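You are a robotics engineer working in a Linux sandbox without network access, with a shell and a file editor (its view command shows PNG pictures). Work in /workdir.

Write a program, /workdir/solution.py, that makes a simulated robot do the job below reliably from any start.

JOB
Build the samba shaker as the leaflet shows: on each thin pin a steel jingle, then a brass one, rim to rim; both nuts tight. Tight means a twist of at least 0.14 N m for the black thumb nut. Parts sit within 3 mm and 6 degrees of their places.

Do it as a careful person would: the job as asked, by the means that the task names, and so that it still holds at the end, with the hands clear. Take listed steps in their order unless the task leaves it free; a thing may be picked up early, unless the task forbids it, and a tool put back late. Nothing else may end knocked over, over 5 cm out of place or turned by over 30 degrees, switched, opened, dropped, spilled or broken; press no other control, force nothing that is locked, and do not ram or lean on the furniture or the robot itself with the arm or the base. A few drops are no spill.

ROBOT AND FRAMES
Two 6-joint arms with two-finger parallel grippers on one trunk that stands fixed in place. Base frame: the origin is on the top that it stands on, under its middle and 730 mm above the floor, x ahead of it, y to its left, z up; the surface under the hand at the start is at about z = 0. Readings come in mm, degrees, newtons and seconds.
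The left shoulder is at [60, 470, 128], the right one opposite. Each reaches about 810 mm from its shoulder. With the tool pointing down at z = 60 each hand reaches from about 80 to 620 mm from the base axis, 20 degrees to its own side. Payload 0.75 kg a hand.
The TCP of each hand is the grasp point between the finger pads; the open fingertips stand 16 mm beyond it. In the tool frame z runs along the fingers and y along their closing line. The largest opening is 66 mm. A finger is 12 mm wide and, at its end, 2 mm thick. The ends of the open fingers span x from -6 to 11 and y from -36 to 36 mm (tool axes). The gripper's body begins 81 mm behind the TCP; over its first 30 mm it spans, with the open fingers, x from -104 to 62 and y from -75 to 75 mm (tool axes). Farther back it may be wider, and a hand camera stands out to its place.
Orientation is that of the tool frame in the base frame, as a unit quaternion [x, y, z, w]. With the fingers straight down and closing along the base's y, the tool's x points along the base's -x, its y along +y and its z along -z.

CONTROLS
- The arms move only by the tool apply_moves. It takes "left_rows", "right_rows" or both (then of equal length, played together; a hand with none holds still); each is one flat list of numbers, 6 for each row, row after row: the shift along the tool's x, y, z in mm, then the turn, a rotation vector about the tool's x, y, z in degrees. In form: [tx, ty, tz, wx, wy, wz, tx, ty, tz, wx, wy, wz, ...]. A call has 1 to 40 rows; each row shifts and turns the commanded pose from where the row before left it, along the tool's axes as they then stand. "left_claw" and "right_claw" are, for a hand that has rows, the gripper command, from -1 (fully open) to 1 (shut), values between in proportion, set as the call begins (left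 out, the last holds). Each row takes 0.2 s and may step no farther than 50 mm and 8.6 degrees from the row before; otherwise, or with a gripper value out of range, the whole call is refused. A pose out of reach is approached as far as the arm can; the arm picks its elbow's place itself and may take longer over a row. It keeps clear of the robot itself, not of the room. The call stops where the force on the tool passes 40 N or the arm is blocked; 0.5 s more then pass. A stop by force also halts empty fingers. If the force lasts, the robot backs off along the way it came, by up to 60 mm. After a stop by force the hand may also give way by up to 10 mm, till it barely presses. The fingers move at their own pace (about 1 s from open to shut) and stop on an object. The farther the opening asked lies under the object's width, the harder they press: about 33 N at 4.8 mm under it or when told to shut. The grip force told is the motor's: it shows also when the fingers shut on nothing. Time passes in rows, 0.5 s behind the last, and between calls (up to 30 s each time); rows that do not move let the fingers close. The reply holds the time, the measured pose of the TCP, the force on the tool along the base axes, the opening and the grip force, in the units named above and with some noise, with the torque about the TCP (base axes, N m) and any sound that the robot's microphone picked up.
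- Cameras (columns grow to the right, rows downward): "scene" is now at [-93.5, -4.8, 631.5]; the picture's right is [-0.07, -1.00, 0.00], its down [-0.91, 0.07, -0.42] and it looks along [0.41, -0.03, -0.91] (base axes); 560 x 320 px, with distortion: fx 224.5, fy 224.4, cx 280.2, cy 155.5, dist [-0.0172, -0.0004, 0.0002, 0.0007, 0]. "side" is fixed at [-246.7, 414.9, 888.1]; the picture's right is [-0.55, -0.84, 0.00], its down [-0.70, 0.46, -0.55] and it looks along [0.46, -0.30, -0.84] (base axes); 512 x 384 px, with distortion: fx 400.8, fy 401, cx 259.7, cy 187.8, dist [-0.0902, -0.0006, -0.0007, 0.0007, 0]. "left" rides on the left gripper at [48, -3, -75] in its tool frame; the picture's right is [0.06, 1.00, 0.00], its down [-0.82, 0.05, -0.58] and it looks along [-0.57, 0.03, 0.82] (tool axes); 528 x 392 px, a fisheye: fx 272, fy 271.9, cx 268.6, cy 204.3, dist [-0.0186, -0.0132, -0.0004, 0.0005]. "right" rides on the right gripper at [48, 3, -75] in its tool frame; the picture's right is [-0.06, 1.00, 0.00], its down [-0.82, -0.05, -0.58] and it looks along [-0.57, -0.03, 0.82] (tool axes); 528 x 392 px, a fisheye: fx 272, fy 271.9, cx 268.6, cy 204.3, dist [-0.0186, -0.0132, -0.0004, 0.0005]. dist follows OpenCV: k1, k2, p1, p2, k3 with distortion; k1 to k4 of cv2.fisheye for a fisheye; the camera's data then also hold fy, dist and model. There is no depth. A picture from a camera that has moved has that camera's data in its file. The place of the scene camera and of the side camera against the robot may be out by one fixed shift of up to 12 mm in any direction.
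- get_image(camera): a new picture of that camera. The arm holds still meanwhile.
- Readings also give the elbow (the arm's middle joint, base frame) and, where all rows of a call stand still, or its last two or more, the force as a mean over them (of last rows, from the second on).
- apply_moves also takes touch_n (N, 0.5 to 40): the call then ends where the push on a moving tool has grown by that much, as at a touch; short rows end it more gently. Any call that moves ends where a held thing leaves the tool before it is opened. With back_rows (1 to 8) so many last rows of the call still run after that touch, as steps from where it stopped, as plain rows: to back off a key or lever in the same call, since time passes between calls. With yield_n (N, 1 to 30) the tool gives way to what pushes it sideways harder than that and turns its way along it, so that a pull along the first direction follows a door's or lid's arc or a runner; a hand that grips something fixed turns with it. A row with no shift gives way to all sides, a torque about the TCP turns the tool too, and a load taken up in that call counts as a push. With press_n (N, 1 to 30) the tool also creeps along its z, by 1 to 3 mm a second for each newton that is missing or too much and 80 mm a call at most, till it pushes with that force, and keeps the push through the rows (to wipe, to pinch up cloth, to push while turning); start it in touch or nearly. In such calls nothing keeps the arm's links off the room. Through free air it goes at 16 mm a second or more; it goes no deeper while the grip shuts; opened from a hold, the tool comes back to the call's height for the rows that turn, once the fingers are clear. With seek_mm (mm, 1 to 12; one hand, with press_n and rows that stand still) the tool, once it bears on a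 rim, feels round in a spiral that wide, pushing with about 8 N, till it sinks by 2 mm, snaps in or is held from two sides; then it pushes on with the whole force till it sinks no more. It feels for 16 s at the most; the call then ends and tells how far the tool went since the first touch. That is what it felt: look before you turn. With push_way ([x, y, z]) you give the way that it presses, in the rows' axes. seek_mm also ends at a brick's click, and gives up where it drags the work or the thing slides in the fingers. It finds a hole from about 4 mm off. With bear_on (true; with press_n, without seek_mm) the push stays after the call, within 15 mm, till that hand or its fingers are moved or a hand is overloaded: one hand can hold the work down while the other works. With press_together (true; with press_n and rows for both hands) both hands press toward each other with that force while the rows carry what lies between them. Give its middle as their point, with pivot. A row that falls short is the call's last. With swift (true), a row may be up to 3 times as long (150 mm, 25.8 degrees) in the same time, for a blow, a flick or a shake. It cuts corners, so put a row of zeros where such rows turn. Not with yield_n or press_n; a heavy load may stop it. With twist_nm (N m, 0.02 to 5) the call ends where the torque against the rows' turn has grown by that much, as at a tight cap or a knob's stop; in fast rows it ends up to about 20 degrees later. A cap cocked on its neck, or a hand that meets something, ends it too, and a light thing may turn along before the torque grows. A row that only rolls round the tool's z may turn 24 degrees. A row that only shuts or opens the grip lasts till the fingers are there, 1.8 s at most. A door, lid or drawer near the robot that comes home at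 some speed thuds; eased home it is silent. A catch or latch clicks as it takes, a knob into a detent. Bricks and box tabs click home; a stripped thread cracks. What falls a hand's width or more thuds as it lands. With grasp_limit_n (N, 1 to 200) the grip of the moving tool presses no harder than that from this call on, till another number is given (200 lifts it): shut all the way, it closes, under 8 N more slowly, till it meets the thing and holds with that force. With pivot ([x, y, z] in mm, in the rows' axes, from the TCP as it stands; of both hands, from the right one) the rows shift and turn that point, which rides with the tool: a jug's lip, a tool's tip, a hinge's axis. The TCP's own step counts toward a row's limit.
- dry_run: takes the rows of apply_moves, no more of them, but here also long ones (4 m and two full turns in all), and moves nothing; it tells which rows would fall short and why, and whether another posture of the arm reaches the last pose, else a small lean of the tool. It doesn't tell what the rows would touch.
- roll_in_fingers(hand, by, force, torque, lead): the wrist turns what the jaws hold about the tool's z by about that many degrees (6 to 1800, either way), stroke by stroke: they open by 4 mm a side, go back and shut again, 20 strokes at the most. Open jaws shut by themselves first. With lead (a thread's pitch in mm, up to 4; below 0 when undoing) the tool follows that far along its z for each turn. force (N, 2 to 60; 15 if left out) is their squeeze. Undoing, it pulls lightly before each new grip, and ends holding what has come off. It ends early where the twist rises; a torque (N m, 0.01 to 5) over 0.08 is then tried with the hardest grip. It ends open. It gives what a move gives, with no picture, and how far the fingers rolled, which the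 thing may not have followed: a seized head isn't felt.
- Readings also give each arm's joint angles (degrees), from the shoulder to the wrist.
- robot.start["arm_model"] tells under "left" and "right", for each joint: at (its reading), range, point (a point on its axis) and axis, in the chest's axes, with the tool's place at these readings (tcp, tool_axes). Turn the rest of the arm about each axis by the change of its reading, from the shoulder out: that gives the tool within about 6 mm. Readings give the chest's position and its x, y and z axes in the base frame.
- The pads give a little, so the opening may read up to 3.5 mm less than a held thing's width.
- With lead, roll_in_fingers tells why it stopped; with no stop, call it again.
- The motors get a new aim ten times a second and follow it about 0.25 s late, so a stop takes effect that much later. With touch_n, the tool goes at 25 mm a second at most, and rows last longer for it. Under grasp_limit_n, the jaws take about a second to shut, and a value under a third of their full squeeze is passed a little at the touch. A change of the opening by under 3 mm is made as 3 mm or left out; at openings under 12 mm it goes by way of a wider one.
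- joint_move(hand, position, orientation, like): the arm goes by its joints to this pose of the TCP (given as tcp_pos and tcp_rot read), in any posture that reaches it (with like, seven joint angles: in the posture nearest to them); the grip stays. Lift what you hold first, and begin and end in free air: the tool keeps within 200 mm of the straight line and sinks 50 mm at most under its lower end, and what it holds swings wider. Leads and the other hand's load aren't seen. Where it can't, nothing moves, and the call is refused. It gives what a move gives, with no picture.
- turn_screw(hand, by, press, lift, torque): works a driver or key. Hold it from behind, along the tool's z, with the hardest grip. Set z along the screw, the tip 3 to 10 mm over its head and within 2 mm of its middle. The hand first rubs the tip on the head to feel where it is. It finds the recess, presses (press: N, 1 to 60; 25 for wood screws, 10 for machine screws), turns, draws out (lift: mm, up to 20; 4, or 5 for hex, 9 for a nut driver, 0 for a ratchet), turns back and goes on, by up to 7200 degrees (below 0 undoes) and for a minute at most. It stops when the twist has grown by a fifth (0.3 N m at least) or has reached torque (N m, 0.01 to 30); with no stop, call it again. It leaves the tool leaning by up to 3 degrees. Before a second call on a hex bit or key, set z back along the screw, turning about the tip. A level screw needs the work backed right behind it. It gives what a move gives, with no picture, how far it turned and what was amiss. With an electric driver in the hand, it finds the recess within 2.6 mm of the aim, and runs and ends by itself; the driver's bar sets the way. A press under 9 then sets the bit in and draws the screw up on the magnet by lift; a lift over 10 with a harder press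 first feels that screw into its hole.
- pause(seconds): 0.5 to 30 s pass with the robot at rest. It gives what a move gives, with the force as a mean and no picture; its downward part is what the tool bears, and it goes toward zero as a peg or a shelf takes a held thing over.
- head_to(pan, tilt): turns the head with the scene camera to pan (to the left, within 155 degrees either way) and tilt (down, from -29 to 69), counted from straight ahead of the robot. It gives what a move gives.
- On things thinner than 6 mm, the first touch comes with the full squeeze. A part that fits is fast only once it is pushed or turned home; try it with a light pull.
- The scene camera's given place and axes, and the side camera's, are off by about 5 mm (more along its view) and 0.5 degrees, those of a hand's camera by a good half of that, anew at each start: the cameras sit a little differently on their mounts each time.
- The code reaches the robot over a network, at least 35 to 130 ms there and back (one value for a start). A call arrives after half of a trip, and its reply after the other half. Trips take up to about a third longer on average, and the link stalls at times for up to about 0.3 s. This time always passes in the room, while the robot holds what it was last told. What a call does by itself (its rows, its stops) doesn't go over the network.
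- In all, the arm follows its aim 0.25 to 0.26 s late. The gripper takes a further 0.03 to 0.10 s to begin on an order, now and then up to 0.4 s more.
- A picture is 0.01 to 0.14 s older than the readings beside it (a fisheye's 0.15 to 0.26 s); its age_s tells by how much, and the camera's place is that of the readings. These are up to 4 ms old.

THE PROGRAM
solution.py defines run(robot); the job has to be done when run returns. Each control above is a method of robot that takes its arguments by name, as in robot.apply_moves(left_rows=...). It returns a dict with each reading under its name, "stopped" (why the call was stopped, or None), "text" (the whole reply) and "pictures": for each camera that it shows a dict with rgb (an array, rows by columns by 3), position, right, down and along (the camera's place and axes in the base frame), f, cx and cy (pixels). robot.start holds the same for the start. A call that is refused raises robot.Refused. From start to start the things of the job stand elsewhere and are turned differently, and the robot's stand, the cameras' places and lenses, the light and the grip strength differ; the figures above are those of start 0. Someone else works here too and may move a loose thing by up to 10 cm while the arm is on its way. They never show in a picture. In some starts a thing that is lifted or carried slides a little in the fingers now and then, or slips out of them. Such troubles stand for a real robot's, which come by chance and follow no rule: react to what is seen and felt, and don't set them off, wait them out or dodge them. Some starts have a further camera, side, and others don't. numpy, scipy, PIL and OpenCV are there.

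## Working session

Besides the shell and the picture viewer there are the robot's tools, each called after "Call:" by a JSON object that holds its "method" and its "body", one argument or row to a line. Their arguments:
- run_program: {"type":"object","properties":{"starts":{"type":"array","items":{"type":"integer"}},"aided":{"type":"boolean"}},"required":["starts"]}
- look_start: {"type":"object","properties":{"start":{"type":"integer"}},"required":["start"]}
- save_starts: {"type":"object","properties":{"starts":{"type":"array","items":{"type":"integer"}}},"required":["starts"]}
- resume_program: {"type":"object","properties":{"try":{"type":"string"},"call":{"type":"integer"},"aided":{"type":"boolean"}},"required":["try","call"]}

Start 0 reads:
t: 0.0
left_tcp_pos: [374.4, 377.9, 272.9]
left_tcp_rot: [0.001, 1.0, 0.003, -0.01]
left_contact_force: [0.4, -0.6, 0.1]
left_moment: [0.0, 0.0, 0.03]
left_grip_width: 65.9
left_gripper_force: 0.0
left_joint angles: [16.3, -4.8, 0.0, 87.1, 0.0, 98.9, 16.2]
left_elbow: [93.1, 460.0, 432.0]
right_tcp_pos: [350.1, -26.2, 208.4]
right_tcp_rot: [-0.005, 1.0, -0.01, -0.007]
right_contact_force: [1.5, 2.2, 0.5]
right_moment: [-0.05, 0.03, 0.03]
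right_grip_width: 65.9
right_gripper_force: 0.0
right_joint angles: [56.8, 46.5, 0.0, 20.6, 0.1, 114.3, 56.2]
right_elbow: [202.0, -254.0, 291.0]
chest position: [-0.2, -0.1, 128.2]
chest axes: [[1.0, 0.0, 0.0], [0.0, 1.0, 0.0], [0.0, 0.0, 1.0]]
head pan, tilt: [-4.1, 65.4]
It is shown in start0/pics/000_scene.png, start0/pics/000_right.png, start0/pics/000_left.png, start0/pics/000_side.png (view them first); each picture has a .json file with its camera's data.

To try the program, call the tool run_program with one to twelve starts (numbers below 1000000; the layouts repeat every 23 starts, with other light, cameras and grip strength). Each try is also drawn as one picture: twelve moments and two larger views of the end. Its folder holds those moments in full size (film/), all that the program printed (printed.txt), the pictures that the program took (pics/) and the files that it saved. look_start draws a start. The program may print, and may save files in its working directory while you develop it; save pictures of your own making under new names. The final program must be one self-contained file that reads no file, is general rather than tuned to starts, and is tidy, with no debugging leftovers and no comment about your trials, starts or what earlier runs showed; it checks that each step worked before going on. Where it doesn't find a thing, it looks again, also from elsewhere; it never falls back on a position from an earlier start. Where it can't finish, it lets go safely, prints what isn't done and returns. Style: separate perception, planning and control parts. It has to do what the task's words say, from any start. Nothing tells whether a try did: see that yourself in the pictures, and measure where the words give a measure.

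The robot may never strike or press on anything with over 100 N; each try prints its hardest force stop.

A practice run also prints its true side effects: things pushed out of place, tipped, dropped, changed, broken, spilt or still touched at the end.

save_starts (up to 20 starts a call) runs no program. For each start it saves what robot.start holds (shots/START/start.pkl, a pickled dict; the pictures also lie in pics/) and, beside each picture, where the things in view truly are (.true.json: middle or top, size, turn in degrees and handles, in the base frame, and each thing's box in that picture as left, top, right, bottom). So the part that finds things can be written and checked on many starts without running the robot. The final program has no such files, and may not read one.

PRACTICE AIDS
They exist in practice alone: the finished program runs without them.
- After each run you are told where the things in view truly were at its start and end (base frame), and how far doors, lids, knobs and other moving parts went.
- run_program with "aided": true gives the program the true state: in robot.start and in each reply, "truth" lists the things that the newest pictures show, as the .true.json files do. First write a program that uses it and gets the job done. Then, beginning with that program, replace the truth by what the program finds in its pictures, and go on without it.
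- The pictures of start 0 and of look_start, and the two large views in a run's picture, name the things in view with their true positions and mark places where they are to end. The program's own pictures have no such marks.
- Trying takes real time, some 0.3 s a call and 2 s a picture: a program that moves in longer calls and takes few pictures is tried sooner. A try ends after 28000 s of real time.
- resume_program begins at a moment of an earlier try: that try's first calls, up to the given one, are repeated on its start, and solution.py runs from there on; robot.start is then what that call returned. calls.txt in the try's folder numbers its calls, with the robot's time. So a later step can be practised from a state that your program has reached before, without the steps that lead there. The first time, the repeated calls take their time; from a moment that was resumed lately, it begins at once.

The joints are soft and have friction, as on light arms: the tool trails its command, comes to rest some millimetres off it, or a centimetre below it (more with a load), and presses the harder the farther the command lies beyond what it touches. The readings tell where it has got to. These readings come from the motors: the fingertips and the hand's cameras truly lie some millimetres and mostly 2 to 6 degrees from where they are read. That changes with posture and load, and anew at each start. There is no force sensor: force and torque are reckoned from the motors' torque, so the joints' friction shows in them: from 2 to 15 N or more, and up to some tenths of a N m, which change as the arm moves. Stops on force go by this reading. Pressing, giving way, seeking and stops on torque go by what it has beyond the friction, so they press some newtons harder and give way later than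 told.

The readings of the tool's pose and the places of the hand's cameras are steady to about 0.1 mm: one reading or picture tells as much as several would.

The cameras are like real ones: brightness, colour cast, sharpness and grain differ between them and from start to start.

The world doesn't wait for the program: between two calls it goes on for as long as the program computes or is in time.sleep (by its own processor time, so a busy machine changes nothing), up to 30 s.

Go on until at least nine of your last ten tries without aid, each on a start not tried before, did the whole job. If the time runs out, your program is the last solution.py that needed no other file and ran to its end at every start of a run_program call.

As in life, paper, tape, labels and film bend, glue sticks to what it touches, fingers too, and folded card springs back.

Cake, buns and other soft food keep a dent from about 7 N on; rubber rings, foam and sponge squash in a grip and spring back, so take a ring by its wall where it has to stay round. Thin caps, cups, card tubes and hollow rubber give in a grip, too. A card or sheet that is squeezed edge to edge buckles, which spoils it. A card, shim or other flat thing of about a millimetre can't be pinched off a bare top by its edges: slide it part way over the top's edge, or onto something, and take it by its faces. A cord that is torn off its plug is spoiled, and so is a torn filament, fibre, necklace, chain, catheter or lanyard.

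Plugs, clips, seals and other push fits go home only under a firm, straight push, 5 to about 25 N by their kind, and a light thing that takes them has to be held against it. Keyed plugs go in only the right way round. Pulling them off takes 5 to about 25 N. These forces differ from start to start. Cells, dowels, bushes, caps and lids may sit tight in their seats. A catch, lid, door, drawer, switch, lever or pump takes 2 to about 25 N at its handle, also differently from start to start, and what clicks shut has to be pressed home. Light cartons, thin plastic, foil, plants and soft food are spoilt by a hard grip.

```bash
cd /workdir; ls -laR . | head -50; cat start0/pics/*.json; nproc; free -g; python3 -c "import cv2, numpy, scipy; print(cv2.__version__, numpy.__version__, scipy.__version__)"
```

```text
.:
total 16
drwxr-xr-x  4 agent agent 4096 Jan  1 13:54 .
drwxr-xr-x 22 root  root  4096 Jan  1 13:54 ..
drwxr-xr-x  2 agent agent 4096 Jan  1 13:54 pics
drwxr-xr-x  3 agent agent 4096 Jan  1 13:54 start0

./pics:
total 8
drwxr-xr-x 2 agent agent 4096 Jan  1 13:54 .
drwxr-xr-x 4 agent agent 4096 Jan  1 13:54 ..

./start0:
total 12
drwxr-xr-x 3 agent agent 4096 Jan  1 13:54 .
drwxr-xr-x 4 agent agent 4096 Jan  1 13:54 ..
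drwxr-xr-x 2 agent agent 4096 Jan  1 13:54 pics

./start0/pics:
total 1068
drwxr-xr-x 2 agent agent   4096 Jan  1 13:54 .
drwxr-xr-x 3 agent agent   4096 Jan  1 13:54 ..
-rw-r--r-- 1 agent agent    273 Jan  1  1970 000_left.json
-rw-r--r-- 1 agent agent 259346 Jan  1  1970 000_left.png
-rw-r--r-- 1 agent agent    274 Jan  1  1970 000_right.json
-rw-r--r-- 1 agent agent 251062 Jan  1  1970 000_right.png
-rw-r--r-- 1 agent agent    271 Jan  1  1970 000_scene.json
-rw-r--r-- 1 agent agent 262750 Jan  1  1970 000_scene.png
-rw-r--r-- 1 agent agent    277 Jan  1  1970 000_side.json
-rw-r--r-- 1 agent agent 286549 Jan  1  1970 000_side.png
{"position": [327.9, 375.8, 348.5], "right": [-0.0584, 0.9982, 0.0074], "down": [0.8283, 0.0444, 0.5587], "along": [0.5574, 0.0388, -0.8294], "f": 272.0, "cx": 268.6, "cy": 204.3, "fy": 271.9, "dist": [-0.0186, -0.0132, -0.0004, 0.0005], "model": "fisheye", "age_s": 0.191}{"position": [303.5, -22.4, 283.1], "right": [0.0486, 0.9987, -0.0197], "down": [0.8251, -0.029, 0.5642], "along": [0.5629, -0.0437, -0.8254], "f": 272.0, "cx": 268.6, "cy": 204.3, "fy": 271.9, "dist": [-0.0186, -0.0132, -0.0004, 0.0005], "model": "fisheye", "age_s": 0.201}{"position": [-93.5, -4.8, 631.5], "right": [-0.0722, -0.9974, 0.0], "down": [-0.9069, 0.0656, -0.4161], "along": [0.415, -0.03, -0.9093], "f": 224.5, "cx": 280.2, "cy": 155.5, "fy": 224.4, "dist": [-0.0172, -0.0004, 0.0002, 0.0007, 0], "model": "radial", "age_s": 0.112}{"position": [-246.7, 414.9, 888.1], "right": [-0.5484, -0.8362, 0.0], "down": [-0.6994, 0.4587, -0.5482], "along": [0.4584, -0.3006, -0.8363], "f": 400.8, "cx": 259.7, "cy": 187.8, "fy": 401.0, "dist": [-0.0902, -0.0006, -0.0007, 0.0007, 0], "model": "radial", "age_s": 0.108}2
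               total        used        free      shared  buff/cache   available
Mem:               3           0           3           0           0           3
Swap:              0           0           0
4.12.0 2.3.5 1.16.1
```

View /workdir/start0/pics/000_scene.png

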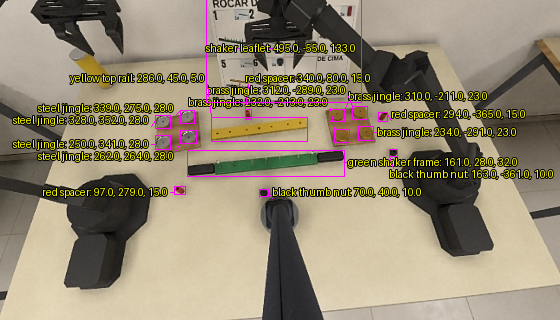

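View /workdir/start0/pics/000_right.png

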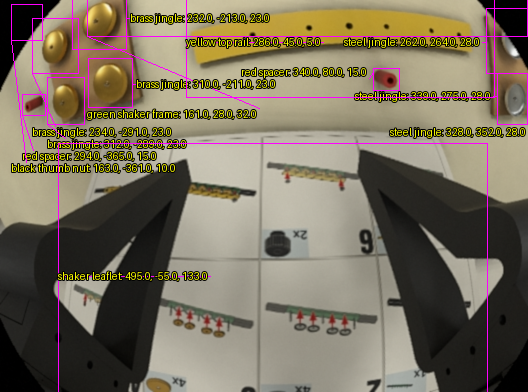

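View /workdir/start0/pics/000_left.png

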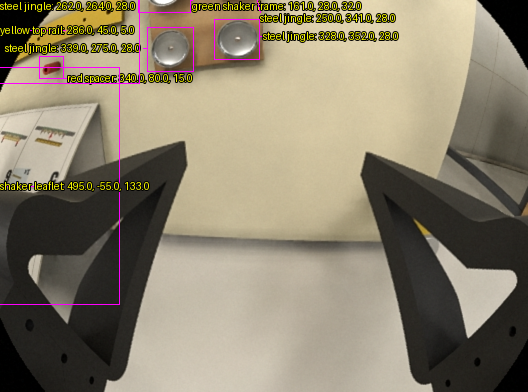

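View /workdir/start0/pics/000_side.png

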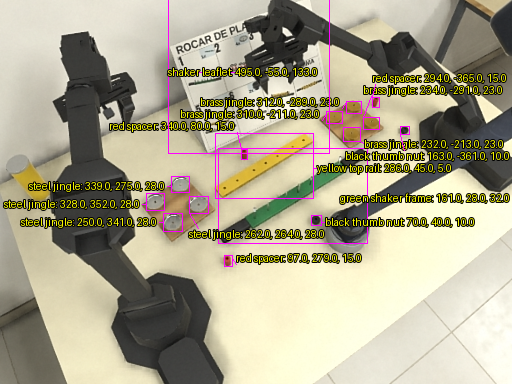

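Call:
{"method": "save_starts", "body": {
  "starts": [0,1,2,3,4,5,6,7,8,9,10,11,12,13,14,15,16,17,18,19]
}}

```text
shots/0: start.pkl, pics/000_scene.true.json, pics/000_right.true.json, pics/000_left.true.json, pics/000_side.true.json
shots/1: start.pkl, pics/000_scene.true.json, pics/000_right.true.json, pics/000_left.true.json, pics/000_side.true.json
shots/2: start.pkl, pics/000_scene.true.json, pics/000_right.true.json, pics/000_left.true.json, pics/000_side.true.json
shots/3: start.pkl, pics/000_scene.true.json, pics/000_right.true.json, pics/000_left.true.json, pics/000_side.true.json
shots/4: start.pkl, pics/000_scene.true.json, pics/000_right.true.json, pics/000_left.true.json, pics/000_side.true.json
shots/5: start.pkl, pics/000_scene.true.json, pics/000_right.true.json, pics/000_left.true.json, pics/000_side.true.json
shots/6: start.pkl, pics/000_scene.true.json, pics/000_right.true.json, pics/000_left.true.json, pics/000_side.true.json
shots/7: start.pkl, pics/000_scene.true.json, pics/000_right.true.json, pics/000_left.true.json, pics/000_side.true.json
shots/8: start.pkl, pics/000_scene.true.json, pics/000_right.true.json, pics/000_left.true.json, pics/000_side.true.json
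shots/9: start.pkl, pics/000_scene.true.json, pics/000_right.true.json, pics/000_left.true.json, pics/000_side.true.json
shots/10: start.pkl, pics/000_scene.true.json, pics/000_right.true.json, pics/000_left.true.json, pics/000_side.true.json
shots/11: start.pkl, pics/000_scene.true.json, pics/000_right.true.json, pics/000_left.true.json, pics/000_side.true.json
shots/12: start.pkl, pics/000_scene.true.json, pics/000_right.true.json, pics/000_left.true.json, pics/000_side.true.json
shots/13: start.pkl, pics/000_scene.true.json, pics/000_right.true.json, pics/000_left.true.json, pics/000_side.true.json
shots/14: start.pkl, pics/000_scene.true.json, pics/000_right.true.json, pics/000_left.true.json, pics/000_side.true.json
shots/15: start.pkl, pics/000_scene.true.json, pics/000_right.true.json, pics/000_left.true.json, pics/000_side.true.json
shots/16: start.pkl, pics/000_scene.true.json, pics/000_right.true.json, pics/000_left.true.json, pics/000_side.true.json
shots/17: start.pkl, pics/000_scene.true.json, pics/000_right.true.json, pics/000_left.true.json, pics/000_side.true.json
shots/18: start.pkl, pics/000_scene.true.json, pics/000_right.true.json, pics/000_left.true.json, pics/000_side.true.json
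shots/19: start.pkl, pics/000_scene.true.json, pics/000_right.true.json, pics/000_left.true.json, pics/000_side.true.json
```

Call:
{"method": "save_starts", "body": {
  "starts": [20,21,22]
}}

```text
shots/20: start.pkl, pics/000_scene.true.json, pics/000_right.true.json, pics/000_left.true.json, pics/000_side.true.json
shots/21: start.pkl, pics/000_scene.true.json, pics/000_right.true.json, pics/000_left.true.json, pics/000_side.true.json
shots/22: start.pkl, pics/000_scene.true.json, pics/000_right.true.json, pics/000_left.true.json, pics/000_side.true.json
```

```bash
cd /workdir; ls shots/0 shots/0/pics; cat shots/0/pics/000_scene.true.json; python3 -c "
import pickle
s=pickle.load(open('shots/0/start.pkl','rb'))
for k,v in s.items():
    if k=='pictures':
        for c,p in v.items(): print(c,{kk:(vv if kk!='rgb' else vv.shape) for kk,vv in p.items()})
    else: print(k,':',v)
"
```

```text
shots/0:
pics
start.pkl

shots/0/pics:
000_left.json
000_left.png
000_left.true.json
000_right.json
000_right.png
000_right.true.json
000_scene.json
000_scene.png
000_scene.true.json
000_side.json
000_side.png
000_side.true.json
{"time_s": 0.0, "things": [{"name": "green shaker frame", "centre": [161.0, 28.0, 32.0], "size": [470.0, 36.0, 63.0], "yaw": -89.0, "tilt": 0, "foot_top_z": [0.0, 63.0], "box": [187, 150, 344, 176]}, {"name": "steel jingle", "centre": [250.0, 341.0, 28.0], "size": [46.0, 46.0, 7.0], "yaw": -82.0, "tilt": 0, "foot_top_z": [24.0, 31.0], "box": [155, 135, 170, 149]}, {"name": "steel jingle", "centre": [328.0, 352.0, 28.0], "size": [46.0, 46.0, 7.0], "yaw": -82.0, "tilt": 0, "foot_top_z": [24.0, 31.0], "box": [155, 115, 170, 128]}, {"name": "steel jingle", "centre": [262.0, 264.0, 28.0], "size": [46.0, 46.0, 7.0], "yaw": -82.0, "tilt": 0, "foot_top_z":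 [24.0, 31.0], "box": [180, 130, 196, 143]}, {"name": "steel jingle", "centre": [339.0, 275.0, 28.0], "size": [46.0, 46.0, 7.0], "yaw": -82.0, "tilt": 0, "foot_top_z": [24.0, 31.0], "box": [180, 110, 194, 123]}, {"name": "brass jingle", "centre": [232.0, -213.0, 23.0], "size": [46.0, 46.0, 7.0], "yaw": -89.0, "tilt": 0, "foot_top_z": [19.0, 26.0], "box": [334, 129, 349, 142]}, {"name": "brass jingle", "centre": [310.0, -211.0, 23.0], "size": [46.0, 46.0, 7.0], "yaw": -89.0, "tilt": 0, "foot_top_z": [19.0, 26.0], "box": [329, 109, 344, 121]}, {"name": "brass jingle", "centre": [234.0, -291.0, 23.0], "size": [46.0, 46.0, 7.0], "yaw": -89.0, "tilt": 0, "foot_top_z": [19.0, 26.0], "box": [358, 126, 373, 140]}, {"name": "brass jingle", "centre": [312.0, -289.0, 23.0], "size": [46.0, 46.0, 7.0], "yaw": -89.0, "tilt": 0, "foot_top_z": [19.0, 26.0], "box": [352, 106, 367, 119]}, {"name": "red spacer", "centre": [97.0, 279.0, 15.0], "size": [16.0, 16.0, 30.0], "yaw": -53.0, "tilt": 0, "foot_top_z": [0.0, 30.0], "box": [174, 186, 185, 194]}, {"name": "red spacer", "centre": [340.0, 80.0, 15.0], "size": [16.0, 16.0, 30.0], "yaw": 118.0, "tilt": 0, "foot_top_z": [0.0, 30.0], "box": [245, 109, 251, 119]}, {"name": "red spacer", "centre": [294.0, -365.0, 15.0], "size": [16.0, 16.0, 30.0], "yaw": 46.0, "tilt": 0, "foot_top_z": [0.0, 30.0], "box": [378, 112, 387, 121]}, {"name": "yellow top rail", "centre": [286.0, 45.0, 5.0], "size": [310.0, 36.0, 10.0], "yaw": -86.0, "tilt": 0, "foot_top_z": [0.0, 10.0], "box": [211, 117, 307, 141]}, {"name": "black thumb nut", "centre": [163.0, -361.0, 10.0], "size": [22.0, 22.0, 19.0], "yaw": -109.0, "tilt": 0, "foot_top_z": [0.0, 19.0], "box": [389, 149, 397, 156]}, {"name": "black thumb nut", "centre": [70.0, 40.0, 10.0], "size": [22.0, 22.0, 19.0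], "yaw": -79.0, "tilt": 0, "foot_top_z": [0.0, 19.0], "box": [259, 189, 268, 196]}, {"name": "shaker leaflet", "centre": [495.0, -55.0, 133.0], "size": [420.0, 193.0, 265.0], "yaw": -92.0, "tilt": 0, "foot_top_z": [0.0, 265.0], "box": [206, -8, 361, 102]}]}stopped : None
text : t: 0.0
left_tcp_pos: [374.4, 377.9, 272.9]
left_tcp_rot: [0.001, 1.0, 0.003, -0.01]
left_contact_force: [0.4, -0.6, 0.1]
left_moment: [0.0, 0.0, 0.03]
left_grip_width: 65.9
left_gripper_force: 0.0
left_joint angles: [16.3, -4.8, 0.0, 87.1, 0.0, 98.9, 16.2]
left_elbow: [93.1, 460.0, 432.0]
right_tcp_pos: [350.1, -26.2, 208.4]
right_tcp_rot: [-0.005, 1.0, -0.01, -0.007]
right_contact_force: [1.5, 2.2, 0.5]
right_moment: [-0.05, 0.03, 0.03]
right_grip_width: 65.9
right_gripper_force: 0.0
right_joint angles: [56.8, 46.5, 0.0, 20.6, 0.1, 114.3, 56.2]
right_elbow: [202.0, -254.0, 291.0]
chest position: [-0.2, -0.1, 128.2]
chest axes: [[1.0, 0.0, 0.0], [0.0, 1.0, 0.0], [0.0, 0.0, 1.0]]
head pan, tilt: [-4.1, 65.4]
t : 0.0
left_tcp_pos : [374.4, 377.9, 272.9]
left_tcp_rot : [0.001, 1.0, 0.003, -0.01]
left_contact_force : [0.4, -0.6, 0.1]
left_moment : [0.0, 0.0, 0.03]
left_grip_width : 65.9
left_gripper_force : 0.0
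left_joint angles : [16.3, -4.8, 0.0, 87.1, 0.0, 98.9, 16.2]
left_elbow : [93.1, 460.0, 432.0]
right_tcp_pos : [350.1, -26.2, 208.4]
right_tcp_rot : [-0.005, 1.0, -0.01, -0.007]
right_contact_force : [1.5, 2.2, 0.5]
right_moment : [-0.05, 0.03, 0.03]
right_grip_width : 65.9
right_gripper_force : 0.0
right_joint angles : [56.8, 46.5, 0.0, 20.6, 0.1, 114.3, 56.2]
right_elbow : [202.0, -254.0, 291.0]
chest position : [-0.2, -0.1, 128.2]
chest axes : [[1.0, 0.0, 0.0], [0.0, 1.0, 0.0], [0.0, 0.0, 1.0]]
head pan, tilt : [-4.1, 65.4]
scene {'position': array([-93.5,  -4.8, 631.5]), 'right': array([-0.0722, -0.9974,  0.    ]), 'down': array([-0.9069,  0.0656, -0.4161]), 'along': array([ 0.415 , -0.03  , -0.9093]), 'f': 224.5, 'cx': 280.2, 'cy': 155.5, 'fy': 224.4, 'dist': array([-0.0172, -0.0004,  0.0002,  0.0007,  0.    ]), 'model': 'radial', 'age_s': 0.112, 'rgb': (320, 560, 3)}
right {'position': array([303.5, -22.4, 283.1]), 'right': array([ 0.0486,  0.9987, -0.0197]), 'down': array([ 0.8251, -0.029 ,  0.5642]), 'along': array([ 0.5629, -0.0437, -0.8254]), 'f': 272.0, 'cx': 268.6, 'cy': 204.3, 'fy': 271.9, 'dist': array([-0.0186, -0.0132, -0.0004,  0.0005]), 'model': 'fisheye', 'age_s': 0.201, 'rgb': (392, 528, 3)}
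left {'position': array([327.9, 375.8, 348.5]), 'right': array([-0.0584,  0.9982,  0.0074]), 'down': array([0.8283, 0.0444, 0.5587]), 'along': array([ 0.5574,  0.0388, -0.8294]), 'f': 272.0, 'cx': 268.6, 'cy': 204.3, 'fy': 271.9, 'dist': array([-0.0186, -0.0132, -0.0004,  0.0005]), 'model': 'fisheye', 'age_s': 0.191, 'rgb': (392, 528, 3)}
side {'position': array([-246.7,  414.9,  888.1]), 'right': array([-0.5484, -0.8362,  0.    ]), 'down': array([-0.6994,  0.4587, -0.5482]), 'along': array([ 0.4584, -0.3006, -0.8363]), 'f': 400.8, 'cx': 259.7, 'cy': 187.8, 'fy': 401.0, 'dist': array([-0.0902, -0.0006, -0.0007,  0.0007,  0.    ]), 'model': 'radial', 'age_s': 0.108, 'rgb': (384, 512, 3)}
arm_model : {'left': {'at': [16.35, -4.79, 0.0, 87.05, -0.04, 98.94, 16.16], 'range': [[-175.0, 175.0], [-104.0, 70.0], [0.0, 0.0], [2.0, 178.0], [-175.0, 175.0], [-105.0, 126.0], [-175.0, 175.0]], 'point': [[60.0, 470.0, -48.0], [60.0, 470.0, 0.0], [60.0, 470.0, 0.0], [92.9, 460.4, 304.0], [283.0, 404.6, 330.9], [378.1, 376.7, 344.4], [376.0, 377.4, 239.7]], 'axis': [[0.0, 0.0, -1.0], [0.2815, 0.9596, 0.0], [0.0, 0.0, 0.0], [0.2815, 0.9596, 0.0], [-0.9508, 0.2789, -0.1347], [0.2814, 0.9596, 0.0006], [0.0199, -0.0065, 0.9998]], 'slides': [False, False, False, False, False, False, False], 'tcp': [374.2, 378.0, 144.7], 'tool_axes': [[-0.9998, 0.0022, 0.0191], [0.0024, 1.0, 0.0064], [-0.0191, 0.0065, -0.9998]]}, 'right': {'at': [56.79, 46.51, 0.0, 20.56, 0.07, 114.27, 56.2], 'range': [[-175.0, 175.0], [-104.0, 70.0], [0.0, 0.0], [2.0, 178.0], [-175.0, 175.0], [-105.0, 126.0], [-175.0, 175.0]], 'point': [[60.0, -470.0, -48.0], [60.0, -470.0, 0.0], [60.0, -470.0, 0.0], [201.7, -253.6, 163.3], [302.5, -99.5, 241.2], [353.0, -22.4, 280.1], [351.5, -24.4, 175.4]], 'axis': [[0.0, 0.0, 1.0], [-0.8367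, 0.5477, 0.0], [0.0, 0.0, 0.0], [-0.8367, 0.5477, 0.0], [0.5044, 0.7706, 0.3895], [-0.837, 0.5473, 0.0012], [-0.0139, -0.0191, -0.9997]], 'slides': [False, False, False, False, False, False, False], 'tcp': [350.3, -26.2, 80.4], 'tool_axes': [[-0.9999, -0.0099, 0.0133], [-0.0102, 0.9998, -0.019], [-0.0131, -0.0191, -0.9997]]}}
```

```bash
cd /workdir; mkdir -p dev view; cat > dev/summ.py <<'E'
import pickle, json, numpy as np
for i in range(23):
    s=pickle.load(open(f'shots/{i}/start.pkl','rb'))
    T={}
    seen=set()
    things=[]
    for c in s['pictures']:
        for t in json.load(open(f'shots/{i}/pics/000_{c}.true.json'))['things']:
            k=(t['name'],tuple(t['centre']))
            if k not in seen:
                seen.add(k); things.append(t)
    print('==',i,list(s['pictures']),'L',s['left_tcp_pos'],'R',s['right_tcp_pos'],'head',s['head pan, tilt'],'chest',s['chest position'], 'shoulder', s['arm_model']['left']['point'][1], 'scene', s['pictures']['scene']['position'])
    by={}
    for t in things: by.setdefault(t['name'],[]).append(t)
    for n,l in by.items():
        print('  ',n,l[0]['size'],[ (tuple(int(v) for v in t['centre']),int(t['yaw']),t['tilt']) if 'jingle' not in n else tuple(int(v) for v in t['centre']) for t in l])
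E
python3 dev/summ.py
```

```text
== 0 ['scene', 'right', 'left', 'side'] L [374.4, 377.9, 272.9] R [350.1, -26.2, 208.4] head [-4.1, 65.4] chest [-0.2, -0.1, 128.2] shoulder [60.0, 470.0, 0.0] scene [-93.5  -4.8 631.5]
   green shaker frame [470.0, 36.0, 63.0] [((161, 28, 32), -89, 0)]
   steel jingle [46.0, 46.0, 7.0] [(250, 341, 28), (328, 352, 28), (262, 264, 28), (339, 275, 28)]
   brass jingle [46.0, 46.0, 7.0] [(232, -213, 23), (310, -211, 23), (234, -291, 23), (312, -289, 23)]
   red spacer [16.0, 16.0, 30.0] [((97, 279, 15), -53, 0), ((340, 80, 15), 118, 0), ((294, -365, 15), 46, 0)]
   yellow top rail [310.0, 36.0, 10.0] [((286, 45, 5), -86, 0)]
   black thumb nut [22.0, 22.0, 19.0] [((163, -361, 10), -109, 0), ((70, 40, 10), -79, 0)]
   shaker leaflet [420.0, 193.0, 265.0] [((495, -55, 133), -92, 0)]
== 1 ['scene', 'right', 'left', 'side'] L [346.8, 60.4, 210.1] R [350.5, -227.1, 239.0] head [-23.3, 56.5] chest [0.0, -0.2, 127.9] shoulder [60.0, 470.0, 0.0] scene [-87.4 -31.3 642.7]
   green shaker frame [470.0, 36.0, 63.0] [((309, -30, 32), -90, 0)]
   steel jingle [46.0, 46.0, 7.0] [(413, 197, 28), (491, 205, 28), (421, 120, 28), (499, 128, 28)]
   brass jingle [46.0, 46.0, 7.0] [(375, -342, 23), (453, -343, 23), (374, -420, 23), (452, -421, 23)]
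   red spacer [16.0, 16.0, 30.0] [((124, 122, 15), 178, 0), ((224, -107, 15), -128, 0), ((222, -506, 15), -86, 0)]
   yellow top rail [310.0, 36.0, 10.0] [((444, -102, 5), -67, 0)]
   black thumb nut [22.0, 22.0, 19.0] [((358, -559, 10), -104, 0), ((297, -354, 10), -16, 0)]
   jingle peg board [136.0, 136.0, 31.0] [(456, 162, 16)]
== 2 ['scene', 'right', 'left', 'side'] L [319.6, 151.2, 235.8] R [326.8, -130.1, 210.5] head [-11.5, 66.4] chest [-0.1, 0.2, 128.1] shoulder [60.0, 470.0, 0.0] scene [-96.1 -13.  630.3]
   green shaker frame [470.0, 36.0, 63.0] [((215, -50, 32), -90, 0)]
   steel jingle [46.0, 46.0, 7.0] [(304, 275, 28), (381, 264, 28), (292, 198, 28), (370, 187, 28)]
   brass jingle [46.0, 46.0, 7.0] [(294, -301, 23), (371, -291, 23), (303, -379, 23), (381, -369, 23)]
   red spacer [16.0, 16.0, 30.0] [((108, 335, 15), 36, 0), ((109, -78, 15), 13, 0), ((168, -124, 15), -23, 0)]
   yellow top rail [310.0, 36.0, 10.0] [((352, -46, 5), -75, 0)]
   black thumb nut [22.0, 22.0, 19.0] [((222, -466, 10), -110, 0), ((120, -38, 10), -8, 0)]
   jingle peg board [136.0, 136.0, 31.0] [(337, 231, 16)]
== 3 ['scene', 'right', 'left', 'side'] L [302.8, 183.3, 288.3] R [273.4, -87.9, 210.2] head [-5.4, 59.4] chest [-0.1, 0.2, 128.0] shoulder [60.0, 470.0, 0.0] scene [-85.1  -7.1 638.9]
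   green shaker frame [470.0, 36.0, 63.0] [((265, 0, 32), -90, 0)]
   steel jingle [46.0, 46.0, 7.0] [(354, 312, 28), (431, 299, 28), (342, 235, 28), (419, 222, 28)]
   brass jingle [46.0, 46.0, 7.0] [(328, -175, 23), (406, -173, 23), (331, -253, 23), (409, -250, 23)]
   red spacer [16.0, 16.0, 30.0] [((386, 115, 15), -44, 0), ((250, 322, 15), -93, 0), ((560, -232, 15), 54, 0)]
   yellow top rail [310.0, 36.0, 10.0] [((131, -57, 5), 99, 0)]
   black thumb nut [22.0, 22.0, 19.0] [((186, -297, 10), 80, 0), ((423, -331, 10), -39, 0)]
   jingle peg board [136.0, 136.0, 31.0] [(369, -213, 16)]
== 4 ['scene', 'right', 'left', 'side'] L [324.7, 138.7, 210.9] R [370.4, -190.2, 211.5] head [-10.8, 64.5] chest [-0.0, -0.1, 128.0] shoulder [60.0, 470.0, 0.0] scene [-93.2 -12.7 632.4]
   green shaker frame [470.0, 36.0, 63.0] [((293, -42, 32), 93, 0)]
   steel jingle [46.0, 46.0, 7.0] [(401, 258, 28), (478, 245, 28), (388, 181, 28), (465, 168, 28)]
   brass jingle [46.0, 46.0, 7.0] [(424, -317, 23), (500, -301, 23), (440, -394, 23), (516, -377, 23)]
   red spacer [16.0, 16.0, 30.0] [((162, 197, 15), 122, 0), ((209, 94, 15), 107, 0), ((486, -182, 15), 71, 0)]
   yellow top rail [310.0, 36.0, 10.0] [((390, -43, 5), -79, 0)]
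   black thumb nut [22.0, 22.0, 19.0] [((267, -365, 10), 34, 0), ((206, -481, 10), -88, 0)]
   jingle peg board [136.0, 136.0, 31.0] [(433, 213, 16)]
== 5 ['scene', 'right', 'left', 'side'] L [346.5, 66.4, 241.3] R [280.7, -215.5, 310.0] head [-8.9, 57.5] chest [0.0, -0.1, 128.1] shoulder [60.0, 470.0, 0.0] scene [-83.1 -12.  641.4]
   green shaker frame [470.0, 36.0, 63.0] [((313, -126, 32), -90, 0)]
   steel jingle [46.0, 46.0, 7.0] [(402, 194, 28), (480, 189, 28), (397, 116, 28), (475, 112, 28)]
   brass jingle [46.0, 46.0, 7.0] [(408, -317, 23), (486, -316, 23), (409, -395, 23), (487, -394, 23)]
   red spacer [16.0, 16.0, 30.0] [((222, 10, 15), -148, 0), ((562, 192, 15), -153, 0), ((271, -403, 15), -105, 0)]
   yellow top rail [310.0, 36.0, 10.0] [((422, -104, 5), -81, 0)]
   black thumb nut [22.0, 22.0, 19.0] [((111, -282, 10), 56, 0), ((135, -334, 10), 107, 0)]
   jingle peg board [136.0, 136.0, 31.0] [(439, 153, 16)]
== 6 ['scene', 'right', 'left', 'side'] L [347.1, 59.6, 209.2] R [329.7, -257.3, 255.7] head [-18.4, 66.7] chest [0.1, 0.0, 128.0] shoulder [60.0, 470.0, 0.0] scene [-98.6 -20.5 630. ]
   green shaker frame [470.0, 36.0, 63.0] [((265, -157, 32), -91, 0)]
   steel jingle [46.0, 46.0, 7.0] [(300, 204, 28), (378, 205, 28), (300, 126, 28), (378, 127, 28)]
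   brass jingle [46.0, 46.0, 7.0] [(340, -322, 23), (418, -322, 23), (341, -400, 23), (419, -400, 23)]
   red spacer [16.0, 16.0, 30.0] [((367, -109, 15), -74, 0), ((123, -127, 15), -77, 0), ((92, -175, 15), -139, 0)]
   yellow top rail [310.0, 36.0, 10.0] [((168, 55, 5), 90, 0)]
   black thumb nut [22.0, 22.0, 19.0] [((209, -179, 10), 107, 0), ((151, -184, 10), 30, 0)]
   jingle peg board [136.0, 136.0, 31.0] [(339, 165, 16)]
== 7 ['scene', 'right', 'left', 'side'] L [279.0, 75.6, 269.6] R [261.3, -121.0, 210.5] head [-5.8, 66.8] chest [-0.1, 0.1, 128.1] shoulder [60.0, 470.0, 0.0] scene [-95.8  -6.5 629.8]
   green shaker frame [470.0, 36.0, 63.0] [((252, -81, 32), -89, 0)]
   steel jingle [46.0, 46.0, 7.0] [(352, 225, 28), (428, 205, 28), (332, 150, 28), (408, 130, 28)]
   brass jingle [46.0, 46.0, 7.0] [(336, -326, 23), (414, -326, 23), (336, -404, 23), (414, -404, 23)]
   red spacer [16.0, 16.0, 30.0] [((139, 233, 15), -134, 0), ((118, -103, 15), -111, 0), ((269, -383, 15), 158, 0)]
   yellow top rail [310.0, 36.0, 10.0] [((357, -102, 5), 92, 0)]
   black thumb nut [22.0, 22.0, 19.0] [((200, -443, 10), -11, 0), ((52, -209, 10), -146, 0)]
   jingle peg board [136.0, 136.0, 31.0] [(380, 177, 16)]
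== 8 ['scene', 'right', 'left', 'side'] L [346.7, 63.3, 209.4] R [275.7, -222.5, 307.5] head [-2.2, 63.3] chest [0.1, -0.0, 128.2] shoulder [60.0, 470.0, 0.0] scene [-90.3  -2.7 634. ]
   green shaker frame [470.0, 36.0, 63.0] [((240, -123, 32), -86, 0)]
   steel jingle [46.0, 46.0, 7.0] [(346, 163, 28), (422, 180, 28), (363, 86, 28), (439, 103, 28)]
   brass jingle [46.0, 46.0, 7.0] [(337, -325, 23), (415, -328, 23), (334, -403, 23), (412, -406, 23)]
   red spacer [16.0, 16.0, 30.0] [((210, 227, 15), -166, 0), ((587, 141, 15), -88, 0), ((287, -472, 15), 10, 0)]
   yellow top rail [310.0, 36.0, 10.0] [((60, -203, 5), -87, 0)]
   black thumb nut [22.0, 22.0, 19.0] [((351, -533, 10), 157, 0), ((357, -471, 10), 120, 0)]
   jingle peg board [136.0, 136.0, 31.0] [(393, 133, 16)]
== 9 ['scene', 'right', 'left', 'side'] L [338.1, 100.0, 209.6] R [343.4, -237.3, 234.5] head [-0.3, 52.1] chest [-0.2, 0.0, 128.0] shoulder [60.0, 470.0, 0.0] scene [-7.540e+01 -6.000e-01  6.491e+02]
   green shaker frame [470.0, 36.0, 63.0] [((265, -100, 32), -90, 0)]
   steel jingle [46.0, 46.0, 7.0] [(345, 240, 28), (423, 229, 28), (335, 163, 28), (412, 152, 28)]
   brass jingle [46.0, 46.0, 7.0] [(395, -347, 23), (466, -380, 23), (362, -418, 23), (433, -451, 23)]
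   red spacer [16.0, 16.0, 30.0] [((188, 232, 15), -15, 0), ((182, -86, 15), -123, 0), ((223, -253, 15), 16, 0)]
   yellow top rail [310.0, 36.0, 10.0] [((395, -119, 5), -94, 0)]
   black thumb nut [22.0, 22.0, 19.0] [((192, -326, 10), 46, 0), ((159, -232, 10), -21, 0)]
   jingle peg board [136.0, 136.0, 31.0] [(379, 196, 16)]
== 10 ['scene', 'right', 'left', 'side'] L [330.5, 125.3, 238.3] R [323.2, -140.6, 211.8] head [-7.3, 57.3] chest [-0.0, -0.0, 127.9] shoulder [60.0, 470.0, 0.0] scene [-82.6  -9.8 641.7]
   green shaker frame [470.0, 36.0, 63.0] [((222, 99, 32), 95, 0)]
   steel jingle [46.0, 46.0, 7.0] [(325, 270, 28), (403, 271, 28), (326, 192, 28), (404, 193, 28)]
   brass jingle [46.0, 46.0, 7.0] [(441, -272, 23), (519, -263, 23), (449, -349, 23), (527, -341, 23)]
   red spacer [16.0, 16.0, 30.0] [((357, 67, 15), -90, 0), ((105, -105, 15), 106, 0), ((297, -351, 15), -100, 0)]
   yellow top rail [310.0, 36.0, 10.0] [((339, -129, 5), -92, 0)]
   black thumb nut [22.0, 22.0, 19.0] [((240, -468, 10), 99, 0), ((434, -440, 10), -98, 0)]
   jingle peg board [136.0, 136.0, 31.0] [(364, 231, 16)]
== 11 ['scene', 'right', 'left', 'side'] L [298.8, 190.7, 295.3] R [285.5, -34.5, 257.1] head [-1.6, 61.1] chest [0.0, 0.1, 127.9] shoulder [60.0, 470.0, 0.0] scene [-87.2  -2.  636.6]
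   green shaker frame [470.0, 36.0, 63.0] [((286, 22, 32), -95, 0)]
   steel jingle [46.0, 46.0, 7.0] [(288, 396, 28), (359, 429, 28), (321, 326, 28), (392, 359, 28)]
   brass jingle [46.0, 46.0, 7.0] [(395, -155, 23), (473, -155, 23), (395, -233, 23), (473, -233, 23)]
   red spacer [16.0, 16.0, 30.0] [((68, 87, 15), -65, 0), ((212, -2, 15), 48, 0), ((363, -348, 15), -44, 0)]
   yellow top rail [310.0, 36.0, 10.0] [((444, 105, 5), -86, 0)]
   black thumb nut [22.0, 22.0, 19.0] [((242, -360, 10), 10, 0), ((72, -123, 10), 31, 0)]
   jingle peg board [136.0, 136.0, 31.0] [(434, -194, 16)]
== 12 ['scene', 'right', 'left', 'side'] L [371.4, 191.3, 210.6] R [336.3, -100.7, 209.7] head [6.0, 50.1] chest [-0.0, 0.1, 127.8] shoulder [60.0, 470.0, 0.0] scene [-73.7   9.1 652. ]
   green shaker frame [470.0, 36.0, 63.0] [((315, 0, 32), -90, 0)]
   steel jingle [46.0, 46.0, 7.0] [(417, 321, 28), (495, 328, 28), (425, 243, 28), (503, 251, 28)]
   brass jingle [46.0, 46.0, 7.0] [(411, -249, 23), (488, -237, 23), (423, -326, 23), (500, -314, 23)]
   red spacer [16.0, 16.0, 30.0] [((173, 52, 15), -87, 0), ((268, 16, 15), 25, 0), ((201, -338, 15), -140, 0)]
   yellow top rail [310.0, 36.0, 10.0] [((409, 1, 5), -86, 0)]
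   black thumb nut [22.0, 22.0, 19.0] [((392, -455, 10), -126, 0), ((591, -216, 10), 91, 0)]
   jingle peg board [136.0, 136.0, 31.0] [(460, 286, 16)]
== 13 ['scene', 'right', 'left', 'side'] L [345.7, 67.6, 209.1] R [305.9, -177.0, 276.9] head [-18.4, 61.5] chest [-0.1, -0.1, 128.1] shoulder [60.0, 470.0, 0.0] scene [-91.4 -22.9 636.2]
   green shaker frame [470.0, 36.0, 63.0] [((264, -26, 32), -92, 0)]
   steel jingle [46.0, 46.0, 7.0] [(365, 278, 28), (442, 271, 28), (359, 200, 28), (436, 194, 28)]
   brass jingle [46.0, 46.0, 7.0] [(305, -334, 23), (383, -330, 23), (308, -412, 23), (386, -408, 23)]
   red spacer [16.0, 16.0, 30.0] [((82, 84, 15), 108, 0), ((150, 33, 15), 99, 0), ((223, -314, 15), -142, 0)]
   yellow top rail [310.0, 36.0, 10.0] [((358, -125, 5), -83, 0)]
   black thumb nut [22.0, 22.0, 19.0] [((163, -61, 10), -18, 0), ((434, -113, 10), 149, 0)]
   jingle peg board [136.0, 136.0, 31.0] [(400, 236, 16)]
== 14 ['scene', 'right', 'left', 'side'] L [281.7, 215.2, 296.4] R [284.3, -43.5, 243.7] head [3.5, 58.9] chest [0.0, 0.0, 127.8] shoulder [60.0, 470.0, 0.0] scene [-84.2   4.6 639.5]
   green shaker frame [470.0, 36.0, 63.0] [((203, 36, 32), -94, 0)]
   steel jingle [46.0, 46.0, 7.0] [(289, 356, 28), (367, 360, 28), (293, 278, 28), (371, 282, 28)]
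   brass jingle [46.0, 46.0, 7.0] [(198, -244, 23), (276, -245, 23), (197, -322, 23), (275, -323, 23)]
   red spacer [16.0, 16.0, 30.0] [((132, 183, 15), 171, 0), ((128, 99, 15), -165, 0), ((136, -313, 15), 71, 0)]
   yellow top rail [310.0, 36.0, 10.0] [((295, 46, 5), -99, 0)]
   black thumb nut [22.0, 22.0, 19.0] [((275, -398, 10), 22, 0), ((140, -54, 10), 78, 0)]
   jingle peg board [136.0, 136.0, 31.0] [(330, 319, 16)]
== 15 ['scene', 'right', 'left', 'side'] L [287.7, 3.1, 208.6] R [330.1, -329.9, 247.0] head [-7.9, 62.2] chest [0.1, -0.1, 128.1] shoulder [60.0, 470.0, 0.0] scene [-89.4  -9.8 635.3]
   green shaker frame [470.0, 36.0, 63.0] [((252, -141, 32), -90, 0)]
   steel jingle [46.0, 46.0, 7.0] [(336, 175, 28), (410, 201, 28), (362, 101, 28), (436, 127, 28)]
   brass jingle [46.0, 46.0, 7.0] [(361, -413, 23), (436, -433, 23), (340, -488, 23), (416, -509, 23)]
   red spacer [16.0, 16.0, 30.0] [((76, 57, 15), -23, 0), ((230, 186, 15), -127, 0), ((71, -141, 15), 167, 0)]
   yellow top rail [310.0, 36.0, 10.0] [((412, -124, 5), -90, 0)]
   black thumb nut [22.0, 22.0, 19.0] [((204, -230, 10), 103, 0), ((167, -168, 10), 34, 0)]
   jingle peg board [136.0, 136.0, 31.0] [(386, 151, 16)]
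== 16 ['scene', 'right', 'left', 'side'] L [364.2, 204.8, 212.2] R [329.0, -125.0, 211.6] head [-0.3, 61.6] chest [0.1, 0.1, 128.0] shoulder [60.0, 470.0, 0.0] scene [-8.780e+01 -3.000e-01  6.361e+02]
   green shaker frame [470.0, 36.0, 63.0] [((129, 59, 32), 89, 0)]
   steel jingle [46.0, 46.0, 7.0] [(376, 262, 28), (454, 263, 28), (377, 184, 28), (455, 185, 28)]
   brass jingle [46.0, 46.0, 7.0] [(334, -285, 23), (409, -262, 23), (357, -359, 23), (432, -337, 23)]
   red spacer [16.0, 16.0, 30.0] [((514, 201, 15), -135, 0), ((384, 338, 15), -116, 0), ((193, -343, 15), 147, 0)]
   yellow top rail [310.0, 36.0, 10.0] [((345, -49, 5), -110, 0)]
   black thumb nut [22.0, 22.0, 19.0] [((321, -453, 10), 145, 0), ((53, -92, 10), -111, 0)]
   jingle peg board [136.0, 136.0, 31.0] [(415, 224, 16)]
== 17 ['scene', 'right', 'left', 'side'] L [406.1, 277.3, 211.5] R [325.9, -134.8, 262.0] head [10.3, 64.9] chest [0.1, 0.0, 127.9] shoulder [60.0, 470.0, 0.0] scene [-93.7  12.  632. ]
   green shaker frame [470.0, 36.0, 63.0] [((166, 25, 32), -90, 0)]
   steel jingle [46.0, 46.0, 7.0] [(329, 316, 28), (406, 301, 28), (314, 239, 28), (391, 224, 28)]
   brass jingle [46.0, 46.0, 7.0] [(188, -279, 23), (263, -300, 23), (167, -354, 23), (242, -375, 23)]
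   red spacer [16.0, 16.0, 30.0] [((56, 130, 15), -4, 0), ((70, 35, 15), 71, 0), ((-51, -172, 15), 136, 0)]
   yellow top rail [310.0, 36.0, 10.0] [((231, 9, 5), -93, 0)]
   black thumb nut [22.0, 22.0, 19.0] [((112, -54, 10), 156, 0), ((-6, -115, 10), -31, 0)]
   jingle peg board [136.0, 136.0, 31.0] [(360, 270, 16)]
== 18 ['scene', 'right', 'left', 'side'] L [366.1, 201.0, 211.7] R [322.4, -142.7, 268.8] head [7.2, 53.1] chest [0.1, -0.1, 128.0] shoulder [60.0, 470.0, 0.0] scene [-77.4  10.4 647.6]
   green shaker frame [470.0, 36.0, 63.0] [((184, -76, 32), 99, 0)]
   steel jingle [46.0, 46.0, 7.0] [(388, 339, 28), (465, 352, 28), (401, 262, 28), (478, 275, 28)]
   brass jingle [46.0, 46.0, 7.0] [(316, -193, 23), (394, -198, 23), (311, -270, 23), (389, -275, 23)]
   red spacer [16.0, 16.0, 30.0] [((329, 2, 15), 118, 0), ((251, 403, 15), -136, 0), ((333, -88, 15), -157, 0)]
   yellow top rail [310.0, 36.0, 10.0] [((409, 31, 5), 82, 0)]
   black thumb nut [22.0, 22.0, 19.0] [((387, -359, 10), -16, 0), ((269, -23, 10), 90, 0)]
   jingle peg board [136.0, 136.0, 31.0] [(433, 307, 16)]
== 19 ['scene', 'right', 'left', 'side'] L [360.2, 211.0, 210.7] R [272.0, -96.1, 266.8] head [-25.6, 65.4] chest [0.0, -0.1, 128.1] shoulder [60.0, 470.0, 0.0] scene [-99.8 -28.8 631.5]
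   green shaker frame [470.0, 36.0, 63.0] [((214, -50, 32), -89, 0)]
   steel jingle [46.0, 46.0, 7.0] [(290, 269, 28), (367, 276, 28), (297, 191, 28), (375, 198, 28)]
   brass jingle [46.0, 46.0, 7.0] [(290, -299, 23), (368, -298, 23), (292, -377, 23), (369, -376, 23)]
   red spacer [16.0, 16.0, 30.0] [((478, 218, 15), 86, 0), ((146, 38, 15), 140, 0), ((-69, -327, 15), -61, 0)]
   yellow top rail [310.0, 36.0, 10.0] [((312, -15, 5), -94, 0)]
   black thumb nut [22.0, 22.0, 19.0] [((137, -57, 10), 111, 0), ((163, -147, 10), 179, 0)]
   jingle peg board [136.0, 136.0, 31.0] [(332, 233, 16)]
== 20 ['scene', 'right', 'left', 'side'] L [301.0, 186.0, 273.8] R [343.0, -75.1, 209.1] head [-11.8, 58.3] chest [0.0, 0.0, 127.9] shoulder [60.0, 470.0, 0.0] scene [-84.8 -15.6 640.4]
   green shaker frame [470.0, 36.0, 63.0] [((215, 0, 32), -90, 0)]
   steel jingle [46.0, 46.0, 7.0] [(298, 289, 28), (376, 288, 28), (297, 211, 28), (375, 210, 28)]
   brass jingle [46.0, 46.0, 7.0] [(303, -284, 23), (376, -256, 23), (331, -357, 23), (404, -329, 23)]
   red spacer [16.0, 16.0, 30.0] [((143, 202, 15), 84, 0), ((124, -80, 15), 52, 0), ((11, -231, 15), -61, 0)]
   yellow top rail [310.0, 36.0, 10.0] [((353, -28, 5), -85, 0)]
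   black thumb nut [22.0, 22.0, 19.0] [((142, -279, 10), -70, 0), ((109, -16, 10), -64, 0)]
   shaker leaflet [420.0, 193.0, 265.0] [((552, 31, 133), -92, 0)]
== 21 ['scene', 'right', 'left', 'side'] L [378.8, 174.9, 210.5] R [318.3, -151.6, 263.9] head [-6.0, 54.6] chest [0.1, -0.1, 127.9] shoulder [60.0, 470.0, 0.0] scene [-78.9  -8.5 645.4]
   green shaker frame [470.0, 36.0, 63.0] [((299, -59, 32), -91, 0)]
   steel jingle [46.0, 46.0, 7.0] [(386, 254, 28), (464, 254, 28), (386, 176, 28), (464, 176, 28)]
   brass jingle [46.0, 46.0, 7.0] [(383, -322, 23), (460, -309, 23), (395, -399, 23), (472, -386, 23)]
   red spacer [16.0, 16.0, 30.0] [((547, 311, 15), 38, 0), ((233, 105, 15), -169, 0), ((154, -339, 15), 69, 0)]
   yellow top rail [310.0, 36.0, 10.0] [((459, -41, 5), -75, 0)]
   black thumb nut [22.0, 22.0, 19.0] [((196, -15, 10), -165, 0), ((14, -287, 10), 137, 0)]
   jingle peg board [136.0, 136.0, 31.0] [(425, 215, 16)]
== 22 ['scene', 'right', 'left', 'side'] L [287.0, 10.9, 208.5] R [311.4, -280.2, 339.3] head [-5.2, 58.6] chest [-0.2, 0.0, 128.0] shoulder [60.0, 470.0, 0.0] scene [-84.1  -6.9 639.9]
   green shaker frame [470.0, 36.0, 63.0] [((315, -100, 32), -90, 0)]
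   steel jingle [46.0, 46.0, 7.0] [(393, 241, 28), (470, 230, 28), (382, 164, 28), (459, 153, 28)]
   brass jingle [46.0, 46.0, 7.0] [(411, -337, 23), (487, -352, 23), (396, -413, 23), (472, -428, 23)]
   red spacer [16.0, 16.0, 30.0] [((217, -223, 15), -42, 0), ((397, 61, 15), -35, 0), ((195, -278, 15), -165, 0)]
   yellow top rail [310.0, 36.0, 10.0] [((451, -124, 5), -80, 0)]
   black thumb nut [22.0, 22.0, 19.0] [((195, -149, 10), -62, 0), ((349, -518, 10), 144, 0)]
   jingle peg board [136.0, 136.0, 31.0] [(426, 197, 16)]
```

```bash
cd /workdir; cat > dev/mont.py <<'E'
import pickle, cv2, numpy as np, sys
def load(i,c): return pickle.load(open(f'shots/{i}/start.pkl','rb'))['pictures'][c]['rgb'][:,:,::-1]
for name,ids in (('a',range(0,6)),('b',range(6,12)),('c',range(12,18)),('d',range(17,23))):
    ims=[cv2.resize(load(i,'scene'),None,fx=1.6,fy=1.6,interpolation=cv2.INTER_CUBIC) for i in ids]
    cv2.imwrite(f'view/scene_{name}.png',np.vstack([np.hstack(ims[k:k+2]) for k in (0,2,4)]))
E
python3 dev/mont.py
```

```text
(no output)
```

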